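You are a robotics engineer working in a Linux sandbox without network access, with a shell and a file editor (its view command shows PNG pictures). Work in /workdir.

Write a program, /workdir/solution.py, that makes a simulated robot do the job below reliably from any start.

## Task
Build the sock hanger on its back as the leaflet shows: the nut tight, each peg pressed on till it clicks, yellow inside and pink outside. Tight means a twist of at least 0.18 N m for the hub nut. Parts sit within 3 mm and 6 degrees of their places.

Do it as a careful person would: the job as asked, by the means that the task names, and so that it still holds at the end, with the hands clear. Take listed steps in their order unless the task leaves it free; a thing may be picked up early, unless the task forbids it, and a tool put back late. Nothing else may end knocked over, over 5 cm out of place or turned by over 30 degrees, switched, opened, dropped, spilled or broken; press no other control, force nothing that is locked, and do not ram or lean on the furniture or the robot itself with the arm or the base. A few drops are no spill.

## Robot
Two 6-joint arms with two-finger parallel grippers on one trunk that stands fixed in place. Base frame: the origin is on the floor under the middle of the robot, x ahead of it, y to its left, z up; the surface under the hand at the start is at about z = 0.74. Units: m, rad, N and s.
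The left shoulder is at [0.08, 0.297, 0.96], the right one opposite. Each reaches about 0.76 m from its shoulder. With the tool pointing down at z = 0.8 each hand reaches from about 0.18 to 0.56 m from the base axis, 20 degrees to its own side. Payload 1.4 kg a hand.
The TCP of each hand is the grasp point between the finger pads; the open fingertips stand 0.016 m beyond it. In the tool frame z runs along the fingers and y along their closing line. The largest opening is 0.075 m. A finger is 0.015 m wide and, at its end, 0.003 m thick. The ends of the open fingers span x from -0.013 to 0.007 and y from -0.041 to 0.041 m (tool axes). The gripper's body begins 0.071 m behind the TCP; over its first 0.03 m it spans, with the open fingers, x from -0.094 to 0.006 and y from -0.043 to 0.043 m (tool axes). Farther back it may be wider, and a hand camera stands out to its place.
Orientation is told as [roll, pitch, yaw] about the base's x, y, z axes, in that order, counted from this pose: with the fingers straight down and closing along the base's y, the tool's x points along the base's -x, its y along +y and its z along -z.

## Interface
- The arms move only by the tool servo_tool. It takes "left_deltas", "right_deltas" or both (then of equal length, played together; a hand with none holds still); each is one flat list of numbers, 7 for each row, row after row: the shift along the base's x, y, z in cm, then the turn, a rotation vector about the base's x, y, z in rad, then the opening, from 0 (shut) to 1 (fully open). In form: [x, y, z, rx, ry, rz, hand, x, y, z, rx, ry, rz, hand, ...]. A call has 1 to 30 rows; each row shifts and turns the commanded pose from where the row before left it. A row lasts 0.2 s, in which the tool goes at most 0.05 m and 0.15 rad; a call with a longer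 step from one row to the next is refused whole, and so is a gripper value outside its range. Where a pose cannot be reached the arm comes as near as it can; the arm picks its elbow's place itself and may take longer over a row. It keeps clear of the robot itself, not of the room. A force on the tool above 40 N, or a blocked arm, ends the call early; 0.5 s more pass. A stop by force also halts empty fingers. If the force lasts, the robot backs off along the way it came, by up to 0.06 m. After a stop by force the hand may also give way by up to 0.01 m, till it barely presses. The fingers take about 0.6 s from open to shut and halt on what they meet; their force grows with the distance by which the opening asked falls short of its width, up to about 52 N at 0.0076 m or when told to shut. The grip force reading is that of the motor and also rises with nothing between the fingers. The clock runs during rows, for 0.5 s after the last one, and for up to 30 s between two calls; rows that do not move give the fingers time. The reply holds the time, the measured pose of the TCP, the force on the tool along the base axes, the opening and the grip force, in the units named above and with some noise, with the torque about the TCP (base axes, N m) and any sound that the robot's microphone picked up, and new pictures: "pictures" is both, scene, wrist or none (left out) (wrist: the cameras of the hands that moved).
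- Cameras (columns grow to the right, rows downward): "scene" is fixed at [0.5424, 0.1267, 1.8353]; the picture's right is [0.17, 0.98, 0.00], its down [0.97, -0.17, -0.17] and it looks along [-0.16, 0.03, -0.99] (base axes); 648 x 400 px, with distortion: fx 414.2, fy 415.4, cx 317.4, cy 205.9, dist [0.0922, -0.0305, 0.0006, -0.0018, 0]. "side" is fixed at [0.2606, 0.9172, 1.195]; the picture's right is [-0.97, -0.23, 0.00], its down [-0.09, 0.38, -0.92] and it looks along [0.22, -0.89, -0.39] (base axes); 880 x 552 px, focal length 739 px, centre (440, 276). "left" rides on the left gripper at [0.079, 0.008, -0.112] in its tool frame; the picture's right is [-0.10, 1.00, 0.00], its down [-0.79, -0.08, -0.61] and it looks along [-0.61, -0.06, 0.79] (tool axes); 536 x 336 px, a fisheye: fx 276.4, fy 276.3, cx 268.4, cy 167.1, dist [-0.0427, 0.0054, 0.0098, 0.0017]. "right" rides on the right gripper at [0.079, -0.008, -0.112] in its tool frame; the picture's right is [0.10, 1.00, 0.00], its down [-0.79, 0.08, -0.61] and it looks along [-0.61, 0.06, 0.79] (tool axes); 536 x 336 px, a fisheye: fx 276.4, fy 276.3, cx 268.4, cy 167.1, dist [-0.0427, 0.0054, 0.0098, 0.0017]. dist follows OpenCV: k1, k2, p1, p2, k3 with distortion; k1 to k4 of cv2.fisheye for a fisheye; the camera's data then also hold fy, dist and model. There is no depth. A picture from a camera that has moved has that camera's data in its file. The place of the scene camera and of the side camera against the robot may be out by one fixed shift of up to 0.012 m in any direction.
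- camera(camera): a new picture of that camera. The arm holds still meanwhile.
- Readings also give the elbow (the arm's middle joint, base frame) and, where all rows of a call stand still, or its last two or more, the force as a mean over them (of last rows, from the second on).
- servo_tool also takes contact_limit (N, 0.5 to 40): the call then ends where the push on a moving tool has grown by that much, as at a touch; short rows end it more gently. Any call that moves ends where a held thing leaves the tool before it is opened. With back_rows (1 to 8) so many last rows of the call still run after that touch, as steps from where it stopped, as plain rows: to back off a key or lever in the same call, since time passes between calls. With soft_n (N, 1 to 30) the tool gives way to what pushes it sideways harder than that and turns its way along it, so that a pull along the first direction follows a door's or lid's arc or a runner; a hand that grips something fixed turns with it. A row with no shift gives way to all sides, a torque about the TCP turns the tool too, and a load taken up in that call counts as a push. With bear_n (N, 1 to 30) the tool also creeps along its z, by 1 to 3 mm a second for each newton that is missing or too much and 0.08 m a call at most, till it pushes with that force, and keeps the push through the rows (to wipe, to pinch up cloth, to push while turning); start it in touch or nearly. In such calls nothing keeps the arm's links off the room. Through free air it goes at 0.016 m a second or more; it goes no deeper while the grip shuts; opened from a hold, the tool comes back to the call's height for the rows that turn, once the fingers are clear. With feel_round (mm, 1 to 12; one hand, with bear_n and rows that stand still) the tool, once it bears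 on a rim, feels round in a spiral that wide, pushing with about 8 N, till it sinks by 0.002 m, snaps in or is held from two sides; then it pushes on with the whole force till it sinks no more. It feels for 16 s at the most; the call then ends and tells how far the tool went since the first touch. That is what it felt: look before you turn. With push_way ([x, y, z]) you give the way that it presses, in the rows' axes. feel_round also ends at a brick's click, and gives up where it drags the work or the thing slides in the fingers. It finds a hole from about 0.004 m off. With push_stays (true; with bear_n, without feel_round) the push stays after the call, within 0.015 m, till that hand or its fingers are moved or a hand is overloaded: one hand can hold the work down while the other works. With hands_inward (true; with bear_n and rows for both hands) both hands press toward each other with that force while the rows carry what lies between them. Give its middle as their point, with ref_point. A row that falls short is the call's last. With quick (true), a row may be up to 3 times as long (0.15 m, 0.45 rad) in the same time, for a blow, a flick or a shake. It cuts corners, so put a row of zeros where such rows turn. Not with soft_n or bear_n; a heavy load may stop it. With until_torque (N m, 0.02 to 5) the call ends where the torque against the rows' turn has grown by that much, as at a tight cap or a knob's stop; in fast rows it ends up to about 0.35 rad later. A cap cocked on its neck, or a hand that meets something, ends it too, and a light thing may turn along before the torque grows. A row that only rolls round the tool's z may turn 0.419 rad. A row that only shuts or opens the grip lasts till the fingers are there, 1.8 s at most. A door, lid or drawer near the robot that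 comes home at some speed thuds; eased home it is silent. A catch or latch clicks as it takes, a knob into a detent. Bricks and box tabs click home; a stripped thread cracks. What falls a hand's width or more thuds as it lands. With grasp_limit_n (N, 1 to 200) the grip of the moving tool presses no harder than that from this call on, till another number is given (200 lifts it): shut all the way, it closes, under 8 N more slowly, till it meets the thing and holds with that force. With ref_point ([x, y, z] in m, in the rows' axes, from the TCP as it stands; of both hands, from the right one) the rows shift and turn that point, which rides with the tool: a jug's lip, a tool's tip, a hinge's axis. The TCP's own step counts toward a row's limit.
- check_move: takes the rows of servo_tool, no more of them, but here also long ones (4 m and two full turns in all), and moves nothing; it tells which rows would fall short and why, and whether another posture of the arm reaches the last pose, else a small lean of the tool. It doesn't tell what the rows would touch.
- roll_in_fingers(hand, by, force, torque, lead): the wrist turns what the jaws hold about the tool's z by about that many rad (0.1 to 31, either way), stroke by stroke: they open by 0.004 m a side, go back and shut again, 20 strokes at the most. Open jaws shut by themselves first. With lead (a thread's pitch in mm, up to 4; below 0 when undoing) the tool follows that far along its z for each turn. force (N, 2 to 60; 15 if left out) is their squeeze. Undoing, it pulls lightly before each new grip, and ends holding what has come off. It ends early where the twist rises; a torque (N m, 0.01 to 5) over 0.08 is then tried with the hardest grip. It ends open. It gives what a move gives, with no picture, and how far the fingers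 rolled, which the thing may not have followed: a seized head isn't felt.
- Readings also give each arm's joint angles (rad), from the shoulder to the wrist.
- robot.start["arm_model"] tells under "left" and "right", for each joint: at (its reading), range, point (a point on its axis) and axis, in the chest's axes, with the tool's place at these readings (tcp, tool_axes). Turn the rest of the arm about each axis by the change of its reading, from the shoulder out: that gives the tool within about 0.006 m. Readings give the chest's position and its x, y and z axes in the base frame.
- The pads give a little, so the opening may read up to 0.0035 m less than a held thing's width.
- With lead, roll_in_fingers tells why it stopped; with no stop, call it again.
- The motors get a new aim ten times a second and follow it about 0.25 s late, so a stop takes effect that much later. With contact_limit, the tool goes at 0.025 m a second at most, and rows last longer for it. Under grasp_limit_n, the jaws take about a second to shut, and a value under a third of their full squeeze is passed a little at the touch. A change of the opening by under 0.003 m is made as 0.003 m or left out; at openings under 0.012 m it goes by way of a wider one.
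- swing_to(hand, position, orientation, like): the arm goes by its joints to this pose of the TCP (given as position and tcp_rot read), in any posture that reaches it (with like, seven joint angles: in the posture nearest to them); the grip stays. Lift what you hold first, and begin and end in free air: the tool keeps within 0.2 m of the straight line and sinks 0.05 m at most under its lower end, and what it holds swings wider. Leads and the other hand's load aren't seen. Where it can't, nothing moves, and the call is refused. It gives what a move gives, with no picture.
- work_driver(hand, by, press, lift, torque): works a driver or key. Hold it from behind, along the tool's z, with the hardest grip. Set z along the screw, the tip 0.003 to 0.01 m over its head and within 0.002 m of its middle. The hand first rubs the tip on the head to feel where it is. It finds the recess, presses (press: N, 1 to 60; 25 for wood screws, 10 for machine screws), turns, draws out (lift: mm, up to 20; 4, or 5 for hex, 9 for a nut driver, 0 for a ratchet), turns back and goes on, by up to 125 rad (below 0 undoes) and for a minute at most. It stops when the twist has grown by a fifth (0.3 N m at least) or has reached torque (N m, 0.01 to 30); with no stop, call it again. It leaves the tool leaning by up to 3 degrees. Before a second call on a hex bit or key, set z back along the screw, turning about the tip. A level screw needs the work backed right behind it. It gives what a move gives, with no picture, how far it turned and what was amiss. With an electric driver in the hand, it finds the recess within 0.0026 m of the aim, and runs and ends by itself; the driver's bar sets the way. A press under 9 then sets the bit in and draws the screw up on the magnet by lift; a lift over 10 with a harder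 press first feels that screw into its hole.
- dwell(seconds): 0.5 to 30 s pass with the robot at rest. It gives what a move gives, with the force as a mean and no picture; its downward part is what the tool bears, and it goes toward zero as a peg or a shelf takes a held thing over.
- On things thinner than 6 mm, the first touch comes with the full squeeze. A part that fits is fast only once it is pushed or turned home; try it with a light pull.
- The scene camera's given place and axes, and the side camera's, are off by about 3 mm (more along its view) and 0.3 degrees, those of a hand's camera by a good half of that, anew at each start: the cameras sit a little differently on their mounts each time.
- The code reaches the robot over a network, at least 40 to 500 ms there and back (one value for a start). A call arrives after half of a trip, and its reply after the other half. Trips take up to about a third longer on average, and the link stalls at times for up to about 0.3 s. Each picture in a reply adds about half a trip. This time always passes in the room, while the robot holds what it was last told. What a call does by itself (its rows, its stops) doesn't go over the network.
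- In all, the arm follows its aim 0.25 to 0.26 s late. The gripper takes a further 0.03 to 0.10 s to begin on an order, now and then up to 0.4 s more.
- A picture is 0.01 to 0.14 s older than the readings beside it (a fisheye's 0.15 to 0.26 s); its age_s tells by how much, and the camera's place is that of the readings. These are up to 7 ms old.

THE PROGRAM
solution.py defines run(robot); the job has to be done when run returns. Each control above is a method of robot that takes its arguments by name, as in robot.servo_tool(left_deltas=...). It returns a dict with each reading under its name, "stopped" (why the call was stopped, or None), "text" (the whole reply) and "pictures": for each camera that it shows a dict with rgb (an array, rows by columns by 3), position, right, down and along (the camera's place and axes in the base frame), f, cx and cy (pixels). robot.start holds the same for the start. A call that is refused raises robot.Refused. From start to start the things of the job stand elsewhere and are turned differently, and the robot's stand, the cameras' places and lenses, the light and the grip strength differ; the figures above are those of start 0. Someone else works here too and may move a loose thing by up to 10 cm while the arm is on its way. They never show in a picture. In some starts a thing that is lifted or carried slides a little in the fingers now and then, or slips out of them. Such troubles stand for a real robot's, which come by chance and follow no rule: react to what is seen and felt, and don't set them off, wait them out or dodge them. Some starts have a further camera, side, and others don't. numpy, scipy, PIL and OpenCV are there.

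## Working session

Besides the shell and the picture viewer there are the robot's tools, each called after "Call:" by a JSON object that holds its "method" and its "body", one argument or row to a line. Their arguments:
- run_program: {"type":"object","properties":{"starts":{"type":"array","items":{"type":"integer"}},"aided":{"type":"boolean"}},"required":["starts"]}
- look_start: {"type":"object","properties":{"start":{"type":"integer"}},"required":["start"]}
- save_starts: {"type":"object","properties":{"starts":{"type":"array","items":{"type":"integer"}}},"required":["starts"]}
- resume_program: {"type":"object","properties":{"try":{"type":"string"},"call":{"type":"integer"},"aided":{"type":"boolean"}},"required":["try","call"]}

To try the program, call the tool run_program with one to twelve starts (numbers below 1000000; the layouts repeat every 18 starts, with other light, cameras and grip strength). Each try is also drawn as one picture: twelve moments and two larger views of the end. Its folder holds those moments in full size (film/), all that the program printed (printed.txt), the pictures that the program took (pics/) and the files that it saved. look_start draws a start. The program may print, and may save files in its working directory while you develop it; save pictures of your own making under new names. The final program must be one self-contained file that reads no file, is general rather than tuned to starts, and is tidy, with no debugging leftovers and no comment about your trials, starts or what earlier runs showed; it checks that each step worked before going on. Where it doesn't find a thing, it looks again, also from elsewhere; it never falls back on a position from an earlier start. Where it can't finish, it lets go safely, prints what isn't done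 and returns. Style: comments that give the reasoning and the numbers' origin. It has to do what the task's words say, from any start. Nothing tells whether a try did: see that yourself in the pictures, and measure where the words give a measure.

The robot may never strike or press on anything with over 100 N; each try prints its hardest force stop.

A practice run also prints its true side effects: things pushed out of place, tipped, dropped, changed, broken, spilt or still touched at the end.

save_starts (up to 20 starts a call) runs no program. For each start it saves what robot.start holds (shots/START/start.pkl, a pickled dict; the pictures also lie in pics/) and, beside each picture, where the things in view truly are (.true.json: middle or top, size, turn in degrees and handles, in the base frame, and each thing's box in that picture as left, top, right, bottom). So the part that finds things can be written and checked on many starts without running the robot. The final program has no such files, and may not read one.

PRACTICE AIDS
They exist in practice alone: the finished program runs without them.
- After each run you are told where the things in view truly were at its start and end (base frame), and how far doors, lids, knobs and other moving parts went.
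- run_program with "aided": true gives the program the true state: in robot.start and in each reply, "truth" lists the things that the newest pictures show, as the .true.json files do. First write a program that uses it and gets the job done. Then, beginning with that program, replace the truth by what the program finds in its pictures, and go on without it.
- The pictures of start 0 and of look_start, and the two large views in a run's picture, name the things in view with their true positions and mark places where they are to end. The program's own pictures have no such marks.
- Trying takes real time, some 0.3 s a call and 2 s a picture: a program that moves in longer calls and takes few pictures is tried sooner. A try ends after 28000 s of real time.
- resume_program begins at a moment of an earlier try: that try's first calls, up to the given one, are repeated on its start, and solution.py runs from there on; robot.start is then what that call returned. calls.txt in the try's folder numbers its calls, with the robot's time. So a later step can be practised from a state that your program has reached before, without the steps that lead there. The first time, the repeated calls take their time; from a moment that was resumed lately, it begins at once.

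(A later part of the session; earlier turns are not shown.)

```bash
cd /workdir/src; cat e_world.py
```

```text
# ------------------------------------------------------------------- finding and following parts

KIT = {('hub', 'teal'): 1, ('arm', 'white'): 4, ('hook', 'teal'): 1, ('disc', 'white'): 1,
       ('nut', 'red'): 1, ('peg', 'yellow'): 4, ('peg', 'pink'): 4}

# The ways in which a part can lie, the right way up first, each with the headings that look
# different. A peg tapers by 5 degrees, which is how it lies on a narrow side.
ALL_ROUND = np.arange(0, 360, 10) * DEG
UPRIGHT, OVER = np.eye(4), turn(X, np.pi)
ON_EDGE, ON_FACE = turn(Y, 95 * DEG), turn(Y, 90 * DEG) @ turn(Z, 90 * DEG)
RESTS = dict(
    hub=[(UPRIGHT, ALL_ROUND)],
    arm=[(turn(X, a * DEG), ALL_ROUND) for a in (0, 90, -90)],
    hook=[(UPRIGHT, ALL_ROUND), (OVER, ALL_ROUND)],
    disc=[(UPRIGHT, [0]), (OVER, [0])],
    nut=[(UPRIGHT, [0]), (OVER, [0]), (turn(X, 90 * DEG), ALL_ROUND[::2])],
    peg=[(UPRIGHT, ALL_ROUND[:18:2]), (ON_EDGE, ALL_ROUND), (ON_FACE, ALL_ROUND)])

# What the gripper hides from its own camera, with a margin for the camera's seat.
FINGERS = {side: finger_model(side, 1.5) for side in (1, -1)}
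PALM = Solid([block(-94, 10, 66, -100, -60)], spacing=50)
# A held peg's top is in the gripper's shade, whose edge is easily taken for the peg's.
SHADE = Solid([block(-8.3, 8.3, 6.4, 42, 68)], spacing=50)


def top_points(kind, count=40):
    """Some points on a part that show from above even in the finished hanger."""
    skin = SOLIDS[kind].skin(3)
    radius = np.linalg.norm(skin[:, :2], axis=1)
    hidden = SOLIDS[kind].holds(skin + 1.5 * MM * Z) | ~SOLIDS[kind].holds(skin - MM * Z)
    skin = skin[~hidden & (radius > dict(hub=38, arm=20, hook=20, disc=15).get(kind, -1) * MM)]
    return skin[np.random.default_rng(0).permutation(len(skin))[:count]]


TOPS = {kind: top_points(kind, 4 if kind in ('peg', 'nut') else 40) for kind, _ in KIT}


def tilt(T):
    return np.arccos(np.clip(T[..., 2, 2], -1, 1))


def rest_of(kind, T):
    """The way of lying that is nearest to this pose."""
    return max((rest for rest, _ in RESTS[kind]), key=lambda rest: T[2, :3] @ rest[2, :3])


def distance_to(mask):
    return cv2.distanceTransform(np.uint8(~mask), cv2.DIST_L2, 5)


def difference(solid, A, B):
    """How far the solid's shape at one pose stands off that at the other."""
    a, b = carry(A, solid.corners), carry(B, solid.points)
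    return np.linalg.norm(a[:, None] - b, axis=2).min(1).max()


class World:
    """The mat, the parts and the hands, kept up to date from the pictures."""
    MAT_ERROR = spread(2, 0.4)  # the cloth's edge is soft
    FARTHEST = 0.42             # from farther away a 6 mm hole is less than 4 pixels wide

    def __init__(self, robot):
        self.robot, self.state = robot, Filter()
        self.hands = [Hand(robot, name, self.state) for name in ('left', 'right')]
        self.mat = Part(self.state, 'mat', 'blue')
        # One spare of each sort, so that a false sighting in the first survey doesn't keep a real
        # part from being entered. The hub can't be mistaken.
        self.parts = [Part(self.state, *sort) for sort, count in KIT.items()
                      for _ in range(count + (sort[0] != 'hub'))]
        self.hub, self.last_seen, self.surveyed = self.parts[0], {}, False
        self.pins = np.zeros((0, 3))                # the pegs' holders, which stay on the mat
        self.bare = np.zeros(GRID.shape[:2], bool)  # where a picture has shown table or mat

    def known(self):
        return [part for part in self.parts if part.T is not None]

    def hanger(self):
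        """The hub and all that is on it."""
        return [part for part in self.known()
                if part is self.hub or isinstance(part.carrier, Part)]

    def jolt(self, shift, angle):
        """The hanger may have slid and turned on the mat, and its arms swung in their slots."""
        self.hub.loosen(spread([shift, shift, 0], [0, 0, angle]))
        for part in self.hanger():
            if part.kind in ('arm', 'hook'):
                part.loosen(spread(0, [0, 0, min(angle, 2.5)]), part.T[:3, 3])

    def missing(self):
        """The sorts of which too few are known."""
        known = [part.sort for part in self.known()]
        return [sort for sort, count in KIT.items() if known.count(sort) < count]

    def end_survey(self):
        """Where one too many of a sort was entered, the one farthest off the mat is false."""
        for sort, count in KIT.items():
            parts = [part for part in self.known() if part.sort == sort]
            if len(parts) > count:
                self.forget(max(parts, key=lambda part: self.off_mat(part.middle())))
        self.surveyed = True

    def forget(self, part):
        """It isn't where it was thought to be."""
        self.last_seen[part.sort] = part.middle()
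        part.T = part.carrier = part.seat = None
        part.strayed = self.surveyed

    def drop(self, part):
        """It has left the fingers. A hanger is too large to get far; a single part may roll."""
        if part is self.hub and len(self.hanger()) > 1:
            part.give_to(None)
            self.lay(part, 6, 6)
        else:
            self.forget(part)

    def off_mat(self, points):
        """How far the points lie outside the mat's edge; below zero on it."""
        return (np.abs(carry(inverse(self.mat.T), points)[..., :2]) - MAT_HALF).max(-1)

    def ground(self, points):
        return np.where(self.off_mat(points) < 0, MAT_TOP, TABLE_TOP)

    def set_down(self, solid, T):
        """The pose moved up or down till it stands on the mat or the table."""
        corners = carry(T, solid.corners)
        return raised(T, (self.ground(corners) - corners[..., 2]).max(-1))

    def may_lean(self, part, T):
        """Whether it may be propped on the mat's edge or, having strayed, on anything else."""
        points = carry(T, part.solid.points)
        if part.strayed:
            props = np.vstack([self.pins] + [
                carry(other.where(), other.solid.points)
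                for other in self.known() if other is not part and not other.holder()])
            if cKDTree(props[:, :2]).query(points[:, :2])[0].min() < 5 * MM:
                return True
        return (self.off_mat(points).min() < 4 * MM
                and self.off_mat(carry(T, part.solid.middle)) > -8 * MM)

    def doubt(self, part, T, shift, angle):
        """Covariance of a part at rest."""
        if self.may_lean(part, T):
            lean = min(12, 0.35 / part.solid.radius)  # the 7 mm step tips small parts most
            return spread([shift, shift, 3], [lean, lean, angle])
        if part.kind == 'peg' and tilt(T) < 0.5:  # it has some play on its holder pin
            return spread([shift, shift, 0.1], [0.5, 0.5, 2 * angle])
        return spread([shift, shift, 0.1], [0.1, 0.1, angle])

    def lay(self, part, shift, angle):
        """Enters a loose part as having come to rest about where it is."""
        T = part.T
        if not self.may_lean(part, T):
            rest = rest_of(part.kind, T)
            level = rot(rotvec((T @ inverse(rest))[:3, :3]) * Z)
            T = pose(part.middle(), level) @ rest @ pose(-part.solid.middle)
        part.put(self.set_down(part.solid, T), self.doubt(part, T, shift, angle))

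    def find_mat(self, view):
        """Takes the largest blue patch for the mat."""
        _, labels, stats, _ = cv2.connectedComponentsWithStats(
            np.uint8(view.colours['blue'] > 0.5))
        if len(stats) < 2:
            return False
        pixels = np.argwhere(labels == 1 + stats[1:, cv2.CC_STAT_AREA].argmax())[:, ::-1]
        centre, size, angle = cv2.minAreaRect(np.float32(view.at_height(pixels, MAT_TOP)[:, :2]))
        missing = np.abs(2 * MAT_HALF - np.sort(size)) / 2 / MM  # part of it may be out of view
        if missing.max() > 100:
            return False
        angle = wrap(2 * (angle + 90 * (size[0] > size[1])) * DEG) / 2
        self.mat.put(pose([*centre, MAT_TOP]) @ turn(Z, angle),
                     spread([*(missing + 4), 0], [0, 0, 0.5]))
        return True

    def note_bare_ground(self, view):
        pixels = view.project(GRID)
        bare = view.shows(pixels) & (look_up(view.colours['ground'], pixels) > 0.7)
        # The leaflet's drawings have specks of the same colours.
        self.bare |= cv2.morphologyEx(np.uint8(bare), cv2.MORPH_OPEN, np.ones((9, 9))) > 0

    def on_table(self):
        """The cells with some bare ground near them."""
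        return cv2.blur(np.float32(self.bare), (31, 31)) > 0.6

    def align(self, view, hand):
        """Sets a hand's camera right on the mat's outline, which can't be mistaken.

        Returns False if the outline is elsewhere, as when the arm has not yet come to rest.
        """
        view.T, before = hand.camera(view), self.state.P
        for _ in range(2):  # the second time from close by, where the model is linear
            self.state.P = before
            fit = self._fit(view, hand, self.mat)
            if fit.support > 0.3:
                self._learn(view, hand, self.mat, fit)
        return fit.seen < 0.25 or fit.support > 0.2

    def see(self, view, hand):
        """Takes in an aligned picture from a hand's camera. Returns the known parts' fits to it."""
        self._regain(view, hand)
        fits = self._follow(view, hand)
        self._discover(view, hand, fits)
        self.note_bare_ground(view)
        return fits

    @staticmethod
    def _gripper(hand):
        return [(solid, hand.T @ pose([0, side * hand.width / 2, 0]))
                for side, solid in FINGERS.items()] + [(PALM, hand.T)]

    def blockers(self, view, hand, T, part):
        """The solids that may hide some of a part at that pose."""
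        found = self._gripper(hand)
        if part.kind == 'peg' and part.carrier is hand:
            found.append((SHADE, T))
        sight = carry(T, part.solid.middle) - view.T[:3, 3]
        for other in self.known():
            aside = np.linalg.norm(np.cross(other.middle() - view.T[:3, 3], unit(sight)))
            if other is not part and aside < other.solid.radius + part.solid.radius:
                found.append((other.solid, other.where()))
        return found

    def _relative(self, view, hand, part):
        at = part.middle()
        return part.jacobian(at) - hand.jacobian(at, view)

    def _model_error(self, view, part):
        """No single picture is believed more closely than to half a pixel."""
        if part is self.mat:
            return self.MAT_ERROR
        sight, axes = part.middle() - view.T[:3, 3], twist_axes(part.where()[:3, :3])
        blur = 0.5 * np.linalg.norm(sight) / view.f[0]
        error = axes @ np.diag(np.r_[blur, blur, blur, blur / part.solid.levers] ** 2) @ axes.T
        if part.holder():  # off the ground only its size tells how far away it is
            error[:3, :3] += np.outer(sight, sight) * (blur / part.solid.levers.min()) ** 2
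        return error

    def _fit(self, view, hand, part):
        T, covariance = part.where(), self.state.covariance(self._relative(view, hand, part))
        return Fit(view, part.solid, part.colour, T, covariance + self._model_error(view, part),
                   self.blockers(view, hand, T, part))

    def _learn(self, view, hand, part, fit):
        error = self._model_error(view, part) * max(1, 0.7 / max(fit.support, 0.1)) ** 4
        # Neighbouring edge points err alike, so only about every sixth tells something new.
        soften = np.linalg.inv(6 * np.eye(6) + fit.information @ error)
        self.state.correct(self._relative(view, hand, part),
                           soften @ fit.information, soften @ fit.pull)
        view.T = hand.camera(view)

    def _regain(self, view, hand):
        """Finds the hanger by its colours if it has slid or turned too far for the edge fits."""
        parts, hub = self.hanger(), self.hub
        if len(parts) < 2 or hub.carrier or view.distance(hub.middle()) > self.FARTHEST:
            return
        points = [carry(inverse(hub.T) @ part.where(), TOPS[part.kind]) for part in parts]
        hidden = np.zeros(view.size[::-1], np.uint8)
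        for solid, T in self._gripper(hand) + [(part.solid, part.where()) for part in self.known()
                                               if part.carrier is hand]:
            view.silhouette(solid, T, hidden)
        shown = view.shows(view.pixels) & (hidden == 0)
        # White that has no ground near it is the leaflet.
        scale = view.distance(hub.middle()) / view.f[0]
        near_ground = distance_to(view.colours['ground'] > 0.5) * scale < 0.02
        maps = {colour: cv2.GaussianBlur(
            shown * (near_ground * view.colours[colour] - view.colours['ground']), (0, 0), 2)
            for colour in {part.colour for part in parts}}

        def scores(T):
            return sum(look_up(maps[part.colour], view.project(carry(T, own))).sum(-1)
                       for part, own in zip(parts, points))

        in_view = look_up(np.float32(shown), view.project(carry(hub.T, np.vstack(points))))
        if in_view.mean() < 0.35 or scores(hub.T) > 0.5 * in_view.sum():
            return
        best = hub.T
        for size, trials in zip((25, 25, 10, 4, 1.5), scattered(5, 800, 3)):  # in mm and degrees
            T = best @ pose(size * trials * [MM, MM, 0]) @ turn(Z, size * trials[:, 2] * DEG)
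            best = T[scores(T).argmax()]
        if scores(best) > scores(hub.T) + 0.2 * in_view.sum():
            before = hub.T, self.state.P.copy()
            old_score = sum(max(0, self._fit(view, hand, part).score) for part in parts)
            hub.T = best
            self.lay(hub, 0, 0)
            self.jolt(2.5, 2.5)
            fits = [self._fit(view, hand, part) for part in parts]
            votes = [fit.good for fit in fits if fit.seen > 0.4]
            if sum(votes) <= len(votes) / 2 or sum(max(0, fit.score) for fit in fits) < old_score:
                hub.T, self.state.P = before  # the edges don't bear it out

    def _follow(self, view, hand):
        """Fits the known parts, the best seen first."""
        fits = {}

        def merit(part):
            shown = view.shows(view.project(carry(part.where(), TOPS[part.kind]))).mean()
            return shown ** 3 * min(part.solid.radius, 0.04) / view.distance(part.middle()) ** 2

        for part in sorted(self.known(), key=merit, reverse=True):
            distance = view.distance(part.middle())
            if distance > self.FARTHEST:
                continue
            fit = self._fit(view, hand, part)
            if part.carrier is hand:
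                fit = self._allow_for_slide(view, hand, part, fit)
            loose = part.carrier is None and not any(other.carrier is part for other in self.parts)
            if loose and fit.seen > 0.7:
                # Look-alike poses are weighed anew when the view is better or the fit is poor.
                if fit.seen / distance > 1.1 * part.clearest or fit.flawed or not fit.good:
                    fit = self._review(view, hand, part, fit)
            fits[part] = fit
            if fit.good:
                self._learn(view, hand, part, fit)
            elif fit.seen > 0.6 and fit.support < 0.25 and loose:
                self.forget(part)
        return fits

    def _allow_for_slide(self, view, hand, part, fit):
        """Takes a held part to have slid between the pads if that fits the picture better."""
        before = self.state.P.copy()
        down = np.r_[hand.T[2, :3] * [1, 0, 1], 0, 0, 0] * 4 * MM  # its weight draws it this way
        part.loosen(spread([1.5, 0.1, 1.5], [0.2, 6, 0.2]) + np.outer(down, down), np.zeros(3))
        slid = self._fit(view, hand, part)
        if slid.score > max(fit.score, 0) * 1.1 + 6 and slid.twist[2] < 1.5 * MM:  # not upward
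            return slid
        self.state.P = before
        return fit

    def _review(self, view, hand, part, fit):
        blob = (view.silhouette(part.solid, fit.T) > 0) & (view.colours[part.colour] > 0.5)
        found = blob.sum() > 30 and self._identify(
            view, hand, [part], blob, self._explained(view, hand, part))
        if found and found[1].score > fit.score + 3:
            # A standing peg looks much like one that lies along the line of sight. Had it truly
            # fallen, other views would miss it altogether, and it would be looked for anew.
            fallen = part.kind == 'peg' and tilt(found[1].T) > tilt(fit.T) + 1
            if not fallen and difference(part.solid, found[1].T, fit.T) > 2.5 * MM:
                return self._adopt(view, hand, *found)
        if fit.good:
            part.clearest = fit.seen / view.distance(part.middle()) * (0.7 if fit.flawed else 1)
        return fit

    def _explained(self, view, hand, but=None):
        """The pixels that show the gripper, a known part or nothing."""
        mask = np.zeros(view.size[::-1], np.uint8)
        for solid, T in self._gripper(hand):
            view.silhouette(solid, T, mask)
        for part in self.known():
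            if part is not but:
                view.silhouette(part.solid, part.where(), mask)
        return (distance_to(mask > 0) < 2.5) | ~view.shows(view.pixels)

    def _discover(self, view, hand, fits):
        """Looks for the parts that are not known, blob by blob, the largest first."""
        def wanted():
            return {part.sort: part for part in self.parts[::-1] if part.T is None
                    and (part.sort in self.missing() or not self.surveyed)}.values()

        if not wanted():
            return
        spots = view.at_height(view.pixels, MAT_TOP)
        distance = view.distance(spots)
        near = (distance < self.FARTHEST) & (view.T[2, 3] - MAT_TOP > 0.5 * distance)
        near &= spots[..., 0] < 0.74  # no hand gets farther, not even to look more closely
        scale = distance / view.f[0]
        while missing := wanted():
            hidden = self._explained(view, hand)
            # No part is wider than 9 cm; what covers more is the leaflet, the basket or the floor.
            bulky = distance_to((view.colours['ground'] > 0.5) | hidden) * scale > 0.055
            usable = near & ~hidden & (distance_to(bulky) * scale > 0.055)
            blobs = [(colour, blob) for colour in sorted({part.colour for part in missing})
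                     for blob in view.blobs(colour, usable) if (scale[blob] ** 2).sum() > 120e-6]
            for colour, blob in sorted(blobs, key=lambda entry: -entry[1].sum()):
                parts = [part for part in missing if part.colour == colour]
                found = self._identify(view, hand, parts, blob, hidden)
                if found:
                    fits[found[0]] = self._adopt(view, hand, *found)
                    self._learn(view, hand, found[0], fits[found[0]])
                    break
                near &= ~blob
            else:
                return

    def _shapes(self, part, spot):
        """The ways in which the part may lie there, about its middle."""
        shapes = [turn(Z, headings) @ rest for rest, headings in RESTS[part.kind]]
        if part.kind == 'nut' and abs(self.off_mat(spot)) < 0.02:  # it may lean on the mat's edge
            inside = carry(inverse(self.mat.T), spot)[:2]
            k = np.argmax(np.abs(inside) - MAT_HALF)
            edge = np.cross(Z, self.mat.T[:3, k] * np.sign(inside[k]))
            shapes.append(turn(edge, np.array([20, 40]) * DEG))
        return np.vstack(shapes) @ pose(-part.solid.middle)

    def _guesses(self, view, part, blob, hidden):
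        """Poses of a part on a blob of its colour, each with how well the outlines agree."""
        solid, centre = part.solid, np.argwhere(blob).mean(0)[::-1]
        spot = view.at_height(centre, MAT_TOP + 8 * MM)
        reach = int(1.3 * solid.radius / view.distance(spot) * view.f[0]) + 6
        x, y, w, h = cv2.boundingRect(np.uint8(blob))
        evidence = np.pad((2 * view.colours[part.colour] - 1) * ~hidden, reach)
        evidence = evidence[y:y + h + 2 * reach, x:x + w + 2 * reach]
        for shape in self._shapes(part, spot):
            z = carry(self.set_down(solid, pose(spot) @ shape), solid.middle)[2]
            inside = view.silhouette(solid, pose(view.at_height(centre, z)) @ shape,
                                     np.zeros((2 * reach + 1,) * 2, np.uint8), centre - reach)
            around = cv2.dilate(inside, np.ones((9, 9))) - cv2.dilate(inside, np.ones((3, 3)))
            template = np.float32(inside / inside.sum() - around / max(1, around.sum())) / 2
            _, best, _, shift = cv2.minMaxLoc(cv2.matchTemplate(evidence, template, cv2.TM_CCORR))
            T = pose(view.at_height(np.add(shift, (x, y)), z)) @ shape
            yield best, part, self.set_down(solid, T)

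    def _identify(self, view, hand, parts, blob, hidden):
        """Which of these parts the blob is, and how it lies: (part, fit) or None."""
        guesses = [guess for part in parts for guess in self._guesses(view, part, blob, hidden)]
        least = max(0.4, max(guess[0] for guess in guesses) - 0.12)
        found = []
        for score, part, T in guesses:
            if score > least:
                doubt = self.doubt(part, T, 3, 5) + spread(1, 0.4)
                if part.kind == 'arm':  # the template says little about where it is lengthwise
                    doubt[:3, :3] += np.outer(T[:3, 0], T[:3, 0]) * 0.012 ** 2
                blockers = self.blockers(view, hand, T, part)
                fit = Fit(view, part.solid, part.colour, T, doubt, blockers)
                if fit.support > 0.47 and fit.seen > 0.7:
                    # A part has mat or table round it; the basket's rim and the leaflet don't.
                    # Only a very close fit may do with less, as beside the table's rim.
                    around = fit.edges.across(np.array([6.]), fit.edges.outline)
                    ground, unseen = (look_up(np.float32(image), around) > 0.4
                                      for image in (view.colours['ground'], hidden))
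                    taken = hidden[view.silhouette(part.solid, fit.T) > 0].mean()
                    ringed = (ground | unseen).mean() > 0.72 or fit.support > 0.68
                    if ground.mean() > 0.52 and ringed and taken < 0.4:
                        found.append((part, fit))
        return max(found, key=lambda entry: entry[1].score, default=None)

    def _adopt(self, view, hand, part, fit):
        part.T = fit.T
        self.lay(part, 4, 5)
        part.clearest = fit.seen / view.distance(part.middle())
        return self._fit(view, hand, part)
```

```bash
cd /workdir/src; cat f_plan.py g_skills.py
```

```text
# ---------------------------------------------------------------------------------- planning

HOVER = 0.05  # a part is taken and put from straight above, through this height
DETOUR = 6    # from this cost on, a part is first laid down elsewhere and gripped anew
SKINS = {kind: SOLIDS[kind].skin(1.5) for kind, _ in KIT}
SPARSE_SKINS = {kind: SOLIDS[kind].skin(5) for kind, _ in KIT}

# The gripper's body with 6 mm to spare, the wrist behind it, and the camera on its stalk.
BODY_POINTS = Solid([block(-100, 8, 45, -101, -60), cylinder(38, -200, -101, 12, -44),
                     block(0, 62, 15, -140, -105), block(62, 108, 28, -145, -100)]).skin(12)
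# A finger's back is hollow, but nothing is to come inside the straight line from tip to root.
FINGER_POINTS = MM * np.vstack(np.linspace(*[
    [(7, 0, z), (back, 0, z), (back, thick / 2, z)]
    + [(x, thick, z) for x in np.linspace(back, 7, 8)]
    for z, back, thick in ((16, -7, 3), (-66, -94, 28))], 22))


def gripper_points(opening):
    finger = FINGER_POINTS + Y * opening / 2
    return np.vstack([finger, finger * [1, -1, 1], BODY_POINTS])


# What the fingers pass through as they open.
FINGER_SWEEP = np.vstack([(FINGER_POINTS + Y * opening / 2) * [1, side, 1]
                          for opening in (0.025, 0.05, Hand.FULL_OPENING) for side in (1, -1)])


class Grips:
    """The tool's poses, in a part's frame, that hold it well; each with its width and a cost."""
    LEANS = np.arange(-0.9, 0.91, 0.15)  # about the closing line, so the pads stay on the faces
    ROOM = 14 * MM                       # the fingers come down this much wider than the part

    def __init__(self, *families, fit=(-0.5, 0.5)):
        rows = []
        for frame, x, z, headings, width, cost in families:
            for lean in self.LEANS:
                # The fingertip is 14 mm wide; its lower corner is to reach down to z.
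                tip = pose([0, 0, (z + 7 * abs(np.sin(lean))) * MM], rot(lean * Y) @ DOWN)
                rows += [(frame @ pose(x * MM * X) @ T @ tip @ pose(-16 * MM * Z), width * MM, cost)
                         for T in turn(Z, np.array(headings) * DEG)]
        self.T, self.width, self.cost = map(np.array, zip(*rows))
        # The wrist is soft: a tool that leans by 30 degrees skates off what it presses down on.
        # Such grips serve to fetch a part, but not to mount it.
        leans = np.arctan2(self.T[:, 2, 0], -self.T[:, 2, 2])
        self.unfit = np.where((fit[0] < leans) & (leans < fit[1]), 0, np.inf)


# Bars are held near the hole, which then hardly moves if they turn in the fingers, and best with
# the hole toward the camera, which then looks steeply down on hole and pin.
ACROSS, ANY_WAY = (0, 180), range(0, 360, 20)
STEP = 8  # mm; beside the mat's edge a part is held so high that one finger stays over the mat
GRIPS = dict(
    hub=Grips((UPRIGHT, 0, 6, ANY_WAY, 16, 0), fit=(-1, 1)),
    arm=Grips(*[(UPRIGHT, x, 3, [way], 12.7, cost + way / 360) for way in ACROSS
                for x, cost in ((34, 0), (50, 0.5), (90, 2))],
              (UPRIGHT, 50, STEP, ACROSS, 12.7, 2.5), (UPRIGHT, 90, STEP, ACROSS, 12.7, 3),
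              *[(pose(BAR_TOP / 2 * MM * Z) @ turn(X, a * DEG), x, z - 6.35, ACROSS, BAR_TOP, cost)
                for a in (90, -90) for x in (50, 96) for z, cost in ((5, 0), (STEP, 2))]),
    hook=Grips(*[(UPRIGHT, 29.5, 6, [way], 12.7, way / 360) for way in ACROSS],
               (UPRIGHT, 29.5, STEP, ACROSS, 12.7, 2),
               *[(on_bow(a), 0, 1.5, ACROSS, 12, DETOUR) for a in (-90, -45, 0, 45)]),
    disc=Grips((UPRIGHT, 0, 4.5, ANY_WAY, 29.4, 0)),
    nut=Grips((UPRIGHT, 0, 3, ANY_WAY, 25.6, 0)),
    # A peg's foot shows well below the fingers only if the tool leans toward the camera's side.
    # A fallen peg is taken aslant, so that the tool leans the other way once the peg stands.
    peg=Grips((UPRIGHT, 0, 38, ACROSS, 10.8, 0), (UPRIGHT, 0, 38, (90, 270), 14.3, 0),
              *[(pose(z * MM * Z) @ inverse(rest), 0, -4, ACROSS, width, abs(z - 38) / 20)
                for z, tapered in ((22, 18), (38, 15), (52, 13))
                for rest, width in ((ON_EDGE, 10.8), (ON_FACE, tapered))], fit=(-0.35, -0.1)))

# Where the fingers close round a bar to swing it on its pin: the farther out, the more exactly.
FAR_GRIPS = dict(arm=Grips((UPRIGHT, 112, 4, ACROSS, 12.7, 0), (UPRIGHT, 85, 4, ACROSS, 12.7, 0.5)),
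                 hook=Grips((on_bow(-90), 0, 2.5, ACROSS, 12, 0)))

# The turns about its own upright axis that leave a part the same.
SPINS = {kind: turn(Z, np.arange(n) * 2 * np.pi / n)
         for kind, n in dict(hub=1, arm=1, hook=1, disc=18, nut=18, peg=2).items()}


def cells(points):
    k = np.rint((points[..., :2] - GRID[0, 0, :2]) / CELL).astype(int)
    return np.clip(k[..., 0], 0, GRID.shape[0] - 1), np.clip(k[..., 1], 0, GRID.shape[1] - 1)


def widened(heights, margin):
    size = 2 * int(margin / CELL) + 1
    return cv2.dilate(heights, cv2.getStructuringElement(cv2.MORPH_ELLIPSE, (size, size)))


def reach_cost(hand, T, rise=HOVER):
    """Low where the arm has room in all joints, there and above, and the tool is about upright."""
    room = np.minimum(hand.solve(T)[1], hand.solve(raised(T, rise))[1])
    return np.where(room > 0.02, 0.1 / (np.abs(room) + 0.05) + 2 * (1 + T[..., 2, 2]), np.inf)


class Relief:
    """How high things stand, as the world is now: the ground, bulky things and the parts."""

    def __init__(self, world, *but):
        self.world = world
        self.ground = np.float32(world.ground(GRID))
        parts = np.zeros_like(self.ground)
        parts[cells(world.pins)] = MAT_TOP + 0.01
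        for part in world.known():
            if part not in but and not part.holder():
                points = carry(part.where(), SKINS[part.kind])
                np.maximum.at(parts, cells(points), np.float32(points[:, 2]))
        # Beyond the mat's middle, what is neither bare nor small is the leaflet's easel, which
        # rises at 55 degrees, or the basket, whose rim is 8 cm up.
        covered = ~world.bare & (world.off_mat(GRID) > 0) & (GRID[..., 0] > world.mat.T[0, 3])
        covered &= distance_to(parts > 0) * CELL > 0.012
        depth = distance_to(distance_to(distance_to(~covered) * CELL > 0.04) * CELL > 0.04) * CELL
        bulky = np.where(depth > 0, TABLE_TOP + np.clip(0.03 + 1.6 * depth, 0.08, 0.33), 0)
        # The beam that the arms stand on, with the 3 cm that the robot keeps off it by itself.
        beam = 0.865 * (GRID[..., 0] < 0.175) * (np.abs(GRID[..., 1]) < 0.47)
        self.things = np.float32(np.max([parts, bulky, beam], 0))
        ground = widened(self.ground, 4 * MM)
        *self.zones, self.wide = (np.maximum(ground, widened(self.things, margin * MM))
                                  for margin in (0, 2, 4, 14))

    def grip_costs(self, hand, grips, poses, cramped=np.inf):
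        """For each pose of a part and each grip, the cost of having the hand there.

        cramped is the cost of passing a thing by less than 4 mm.
        """
        T = poses[..., None, :, :] @ grips.T
        costs = reach_cost(hand, T)
        for width in np.unique(grips.width):
            some = np.isfinite(costs) & (grips.width == width)
            points = gripper_points(width + Grips.ROOM)
            costs[some] += np.concatenate([
                self._crowding(carry(chunk, points), cramped)
                for chunk in np.array_split(T[some], 1 + some.sum() // 300)])
        return costs

    def pick_costs(self, hand, part):
        """A part has to be taken as it lies, so here a cramped grip will do as a last resort."""
        grips = GRIPS[part.kind]
        return self.grip_costs(hand, grips, part.where(), DETOUR) + grips.cost + part.spoilt[hand]

    def mount_costs(self, hand, kind, target):
        """For each grip, the cost of mounting such a part there, turned as suits best."""
        return self.grip_costs(hand, GRIPS[kind], target @ SPINS[kind]).min(0) + GRIPS[kind].unfit

    def _crowding(self, points, cramped):
        at, z = cells(points), points[..., 2]
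        near = (z < np.where(self.wide[at] > MAT_TOP + MM, self.wide[at] + 0.008, 0)).any(-1)
        return np.select([(z < zone[at] - MM).any(-1) for zone in self.zones],
                         [np.inf, cramped + 2, cramped], 0.7 * near)

    def clear(self, T, points, margin):
        points = carry(T, points)
        return (points[..., 2] > self.wide[cells(points)] + margin).all(-1)

    def route(self, hand, T, points):
        """A path of the joints to a pose: straight up as far as need be, across, and down."""
        def line(a, b):
            return np.linspace(a, b, int(np.abs(b - a).max() / 0.012) + 2)

        def climb(start, level):
            return hand.solve(raised(start, np.linspace(0, max(0, level - start[2, 3]), 30)))[0]

        for vias in ([], [hand.home]):
            for level in np.arange(0.78, 1.05, 0.02):
                up, down = climb(hand.T, level), climb(T, level)
                corners = [up[-1], *vias, down[-1]]
                across = np.vstack([line(a, b) for a, b in zip(corners, corners[1:])])
                if self.clear(hand.tool_at(across[::2]), points, 0.015).all():
                    return [up, across, down[::-1]]
        raise Mishap('there is no free way for the hand')

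    def free_spots(self, kind, keep_off, rest=UPRIGHT, tight=False):
        """Places where a part can lie flat, on the mat or the table, with room for the fingers.

        With tight, there are more of them, with less room.
        """
        # A standing peg is in the way of the fingers' broad backs from much farther off.
        room = (0.05 if kind == 'peg' and rest is UPRIGHT else 0.02) * (0.4 if tight else 1)
        taken = (self.things > 0) | (widened(self.things, 0.012) > MAT_TOP + 0.05)
        board = np.abs(self.world.off_mat(GRID)) < 0.012  # the mat's wooden edge is ground too
        kept = np.zeros_like(taken)
        kept[cells(keep_off)] = True
        free = ((distance_to(taken | ~(self.world.bare | board)) * CELL > room)
                & (distance_to(kept) * CELL > max(room, 0.02)))
        x, y, angle = np.random.default_rng(1).uniform(-1, 1, (3, 60000))
        centres = self.world.mat.T[:3, 3] + np.c_[0.2 * x - 0.06, 0.4 * y, 0 * x]
        some = free[cells(centres)]
        T = pose(centres[some]) @ turn(Z, np.pi * angle[some]) @ rest @ pose(-SOLIDS[kind].middle)
        points = carry(T, SPARSE_SKINS[kind][::7])
        off = self.world.off_mat(points)
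        level = (off.max(1) < -6 * MM) | (off.min(1) > 8 * MM)
        T = T[level & free[cells(points)].all(1)][:300 if tight else 70]
        return self.world.set_down(SOLIDS[kind], T)


class Plan:
    """The cheapest hand, grip and target for moving a part in one go."""

    def __init__(self, relief, part, targets, target_costs=0, grip_costs=0):
        self.part, self.origin, self.cost, grips = part, part.where(), np.inf, GRIPS[part.kind]
        for hand in relief.world.hands:
            pick = relief.pick_costs(hand, part) + grip_costs
            if np.isfinite(pick).any() and len(targets):
                costs = pick + relief.grip_costs(hand, grips, targets)
                costs += np.reshape(target_costs, (-1, 1))
                if costs.min() < self.cost:
                    self.index, self.number = np.unravel_index(costs.argmin(), costs.shape)
                    self.cost, self.hand, self.target = costs.min(), hand, targets[self.index]
                    self.grip, self.width = grips.T[self.number], grips.width[self.number]

    def spoil(self):
        """Makes this grip, and those within about 20 degrees of it, dearer from now on."""
        alike = np.linalg.norm(GRIPS[self.part.kind].T - self.grip, axis=(1, 2)) < 0.5
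        self.part.spoilt[self.hand] += 0.7 * alike


# -------------------------------------------------------------------- looking, taking and putting

class Worker:
    """What the hands can do with any part."""
    CLOSE_LOOK = 0.21  # from here the longest part just fits in above the fingers
    # The left hand's first looks, which overlap to cover its half: from the mat's middle, and yaw.
    SURVEY = [(-0.08, 0.3, 0.2), (0.1, 0.33, 0.3), (0.1, 0.1, -0.55), (-0.11, 0.1, 0)]

    def __init__(self, robot):
        self.robot, self.world = robot, World(robot)
        self.hands, self.active, self.plan = self.world.hands, None, None

    def held(self, hand):
        return next((part for part in self.world.known() if part.carrier is hand), None)

    def bulk(self, hand):
        """Points all over a gripper and what it carries, in the tool's frame."""
        return np.vstack([gripper_points(max(hand.opening, hand.width))] + [
            carry(inverse(hand.T) @ part.where(), SPARSE_SKINS[part.kind])
            for part in self.world.known() if part.holder() is hand])

    def move(self, hand, steps, rest=0, **options):
        """Plays rows that should meet nothing unforeseen."""
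        reply = hand.play(steps, rest, **options)
        self.check_grip(hand)
        if reply['stopped']:
            raise Mishap(f'the {hand.name} arm was stopped: {reply["stopped"]}')
        return reply

    def check_grip(self, hand):
        part = self.held(hand)
        if part and hand.width < 7 * MM:  # the thinnest grip reads 10 mm
            self.world.drop(part)
            raise Mishap(f'the {part} slipped out')

    def settle(self, hand, T, within=2 * MM, at=np.zeros(3), pace=0.008, tries=5):
        """Goes straight to a pose, then corrects till that point of the tool is near enough.

        The joints stick and then jump by about 1 mm, so full corrections would overshoot.
        """
        for _ in range(tries):
            miss = carry(T, at) - carry(hand.T, at)
            if (np.linalg.norm(miss / within) < 1
                    and np.linalg.norm(rotvec(T[:3, :3] @ hand.T[:3, :3].T)) < DEG):
                return
            share = 1 if np.linalg.norm(miss) > 2.5 * MM else 0.6
            self.move(hand, share * hand.steps_to(T, pace))
            # On the way down through free air the force reads 3 N at most.
            if miss[2] < 0 and hand.force[2] > 8 and not self.held(hand):
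                if hand.T[2, 3] > T[2, 3] + 3 * MM:
                    raise Mishap('the fingers have come down on something')
                T = raised(T, hand.T[2, 3] - T[2, 3] + MM)  # they are on the ground, which will do
        if np.linalg.norm((carry(T, at) - carry(hand.T, at)) / (within + 4 * MM)) > 1:
            raise Mishap(f'the {hand.name} arm falls short')

    def go(self, hand, T):
        """Goes through free air to a pose, with the other arm out of the way."""
        if self.active not in (None, hand):
            self.park()
        self.active = hand
        self.move(hand, hand.steps_along(*Relief(self.world).route(hand, T, self.bulk(hand))))

    def park(self):
        if self.active:
            self.go(self.active, self.active.parked)
        self.active = None

    def above(self, T, least):
        """The pose raised by at least that much, and till the fingers can open without touching."""
        T = raised(T, least + np.arange(0, 0.08, 0.005))
        return T[Relief(self.world).clear(T, FINGER_SWEEP, 0.008).argmax()]

    def set_fingers(self, hand, opening):
        hand.opening = opening
        self.move(hand, [], rest=1)

    def open_wide(self, hand):
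        """Takes the fingers out of the picture's middle, having first risen clear of the pegs."""
        if hand.opening < Hand.FULL_OPENING:
            self.settle(hand, self.above(hand.T, 0), 4 * MM)
            self.set_fingers(hand, Hand.FULL_OPENING)

    def look(self, hand):
        for _ in range(3):
            view = View(self.move(hand, [], rest=1, pictures='wrist')['pictures'][hand.name])
            if self.world.align(view, hand):
                break
        return self.world.see(view, hand)

    def look_at(self, spot, distance, hands=None, yaw=0):
        """Looks at a spot from about that far, if a free hand can get there."""
        # 17 degrees off the tool's axis is the middle of what the fingers leave of the picture.
        ahead = Hand.CAMERA + distance * (rot(-17 * DEG * Y) @ Z)
        yaws, leans = np.meshgrid(np.arange(-1.2, 1.21, 0.2), np.arange(-0.15, 0.7, 0.1))
        T = (pose(spot) @ turn(Z, yaws.ravel()) @ turn(-Y, leans.ravel()) @ pose(R=DOWN)
             @ pose(-ahead))
        relief, points = Relief(self.world), gripper_points(Hand.FULL_OPENING)
        wish = np.where(relief.clear(T, points, 0.015), 0.5 * np.abs(yaws.ravel() - yaw), np.inf)
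        options = [(reach_cost(hand, T, 0) + wish + 0.3 * (hand is not self.active), hand)
                   for hand in hands or self.hands if not self.held(hand)]
        costs, hand = min(options, key=lambda option: option[0].min())
        if np.isfinite(costs.min()):
            self.open_wide(hand)
            self.go(hand, T[costs.argmin()])
            return self.look(hand)
        return {}

    def survey(self):
        """Finds the mat from overhead, then lets each hand look over its half of it.

        Seeing the same things from several sides also shows each arm's errors.
        """
        for hand in self.hands:  # they start well above the table
            path = np.linspace(hand.q, hand.solve(hand.parked)[0], 150)
            self.move(hand, hand.steps_along(path))
        for _ in range(3):
            view = View(self.robot.camera(camera='scene')['pictures']['scene'])
            if self.world.find_mat(view):
                break
        else:
            raise Mishap('the mat is not to be seen')
        self.world.note_bare_ground(view)
        for hand in self.hands:
            for x, y, yaw in self.SURVEY:
                self.look_at(self.world.mat.T[:3, 3] + [x, y * hand.side, 0], 0.31, [hand],
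                             yaw * hand.side)
        self.world.end_survey()

    def find_missing(self):
        """Looks all over the table, first where they were last seen, till all parts are known."""
        world = self.world
        for yaw in (0, 0.7, -0.7):
            spots = [world.mat.T[:3, 3] + [x, y, 0] for x in (-0.18, -0.06, 0.06, 0.18)
                     for y in np.arange(-0.4, 0.41, 0.16)]
            spots += [np.r_[spot[:2], MAT_TOP] for spot in world.last_seen.values()]
            while spots and world.missing():
                # Most promising is what has shown neither bare ground nor a known thing.
                strange = ~world.bare & (Relief(world).wide < MAT_TOP + MM) & world.on_table()
                promise = np.array([strange[np.linalg.norm(GRID - spot, axis=2) < 0.1].mean()
                                    for spot in spots])
                if world.missing()[0] in world.last_seen:
                    promise -= np.linalg.norm(spots - world.last_seen[world.missing()[0]], axis=1)
                self.look_at(spots.pop(promise.argmax()), 0.27, yaw=yaw)
        if world.missing():
            raise Mishap('not to be found: ' + ', '.join(f'{c} {k}' for k, c in world.missing()))

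    def inspect(self, part):
        """Makes sure from close by how a part lies, each time from another side."""
        for _ in range(2):
            if part.T is not None and part.clearest < 0.8 / self.CLOSE_LOOK:
                yaw = (0, 0.7, -0.7)[part.inspections % 3]
                self.look_at(part.middle(), self.CLOSE_LOOK, yaw=yaw)
                part.inspections += 1

    def shut_on(self, hand, part, width):
        self.set_fingers(hand, 0)
        if abs(hand.width + MM - width) > 3 * MM:  # the pads give by about 1 mm
            part.clearest = 0
            raise Mishap(f'the fingers shut to {hand.width / MM:.0f} mm on the {part}')

    def take(self, plan):
        """Picks a part up, and with a mounted one the hanger.

        Returns False, with nothing touched, if it or what is round it turns out to lie otherwise.
        """
        self.plan, hand, part = plan, plan.hand, plan.part
        load = self.world.hub if part.carrier else part
        planned = part.where() @ plan.grip
        self.open_wide(hand)
        self.go(hand, self.above(planned, HOVER))
        load.loosen(self.world.doubt(load, load.T, 2, 2))  # so the close looks count the most
        for height in (0.018, 0):  # a look from each level, since the part may be moved meanwhile
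            fit = self.look(hand).get(part)
            if part.T is None:
                return False
            T = part.where() @ plan.grip
            change = twist_between(planned, T, planned[:3, 3])
            if np.linalg.norm(change[:3]) > 0.012 or np.linalg.norm(change[3:]) > 15 * DEG:
                return False
            if height:
                if np.isinf(Relief(self.world, part).pick_costs(hand, part)[plan.number]):
                    return False
                if not (fit and fit.fair):
                    part.clearest = 0
                    raise Mishap(f'the {part} is not clearly seen')
                self.set_fingers(hand, plan.width + Grips.ROOM)
            self.settle(hand, raised(T, height), 1.2 * MM)
        self.shut_on(hand, part, plan.width)
        # The fingers centre the part and turn its faces to theirs; the rest stays as it was seen.
        gripped = inverse(part.where() @ plan.grip) @ load.where()
        load.give_to(hand)
        load.stuck = 0
        load.loosen(spread([0.5, 2, 0.5], [2, 1, 3]), np.zeros(3))
        load.tie(gripped, spread([10, 0.4, 10], [1, 20, 1]), np.zeros(3))
        self.settle(hand, raised(hand.T, 0.025), 6 * MM)
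        return True

    def look_at_load(self, part):
        """Looks at a held part, which may have slid in the fingers, and at what is below it."""
        fits = self.look(part.carrier)
        if not fits[part].fair:
            raise Mishap(f'the {part} is not clearly seen in the fingers')
        return fits

    def let_go(self, hand, height=0.04):
        """Opens just wide enough to clear the part, and draws up between the pads' planes."""
        hand.opening = min(hand.width + 12 * MM, Hand.FULL_OPENING)
        rise = hand.T[:3, 1] * hand.T[2, 1]  # a finger that is below the other is to stay put
        hand.play([np.r_[3 * MM * rise, 0, 0, 0]] * 2)
        self.move(hand, hand.steps_to(pose(height * unit(Z - rise)) @ hand.T, 0.015))

    def press(self, hand, force, rest):
        """Pushes straight down. The robot may end such a call by itself, which is no mishap."""
        reply = hand.play([], rest, bear_n=force, push_way=[0, 0, -1])
        self.check_grip(hand)
        return reply

    def look_back(self, hand):
        """Looks at what the hand has just left."""
        self.open_wide(hand)
        return self.look(hand)

    def put_down(self, target):
        """Lays down what was last taken. It may have slid in the fingers, so the way is felt."""
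        hand = self.plan.hand
        self.go(hand, raised(target, 0.035) @ self.plan.grip)
        self.press(hand, 3, 20)
        load = self.held(hand)
        load.give_to(None)
        load.strayed = False
        self.world.lay(load, 3, 4)
        self.let_go(hand)
        self.look_back(hand)
```

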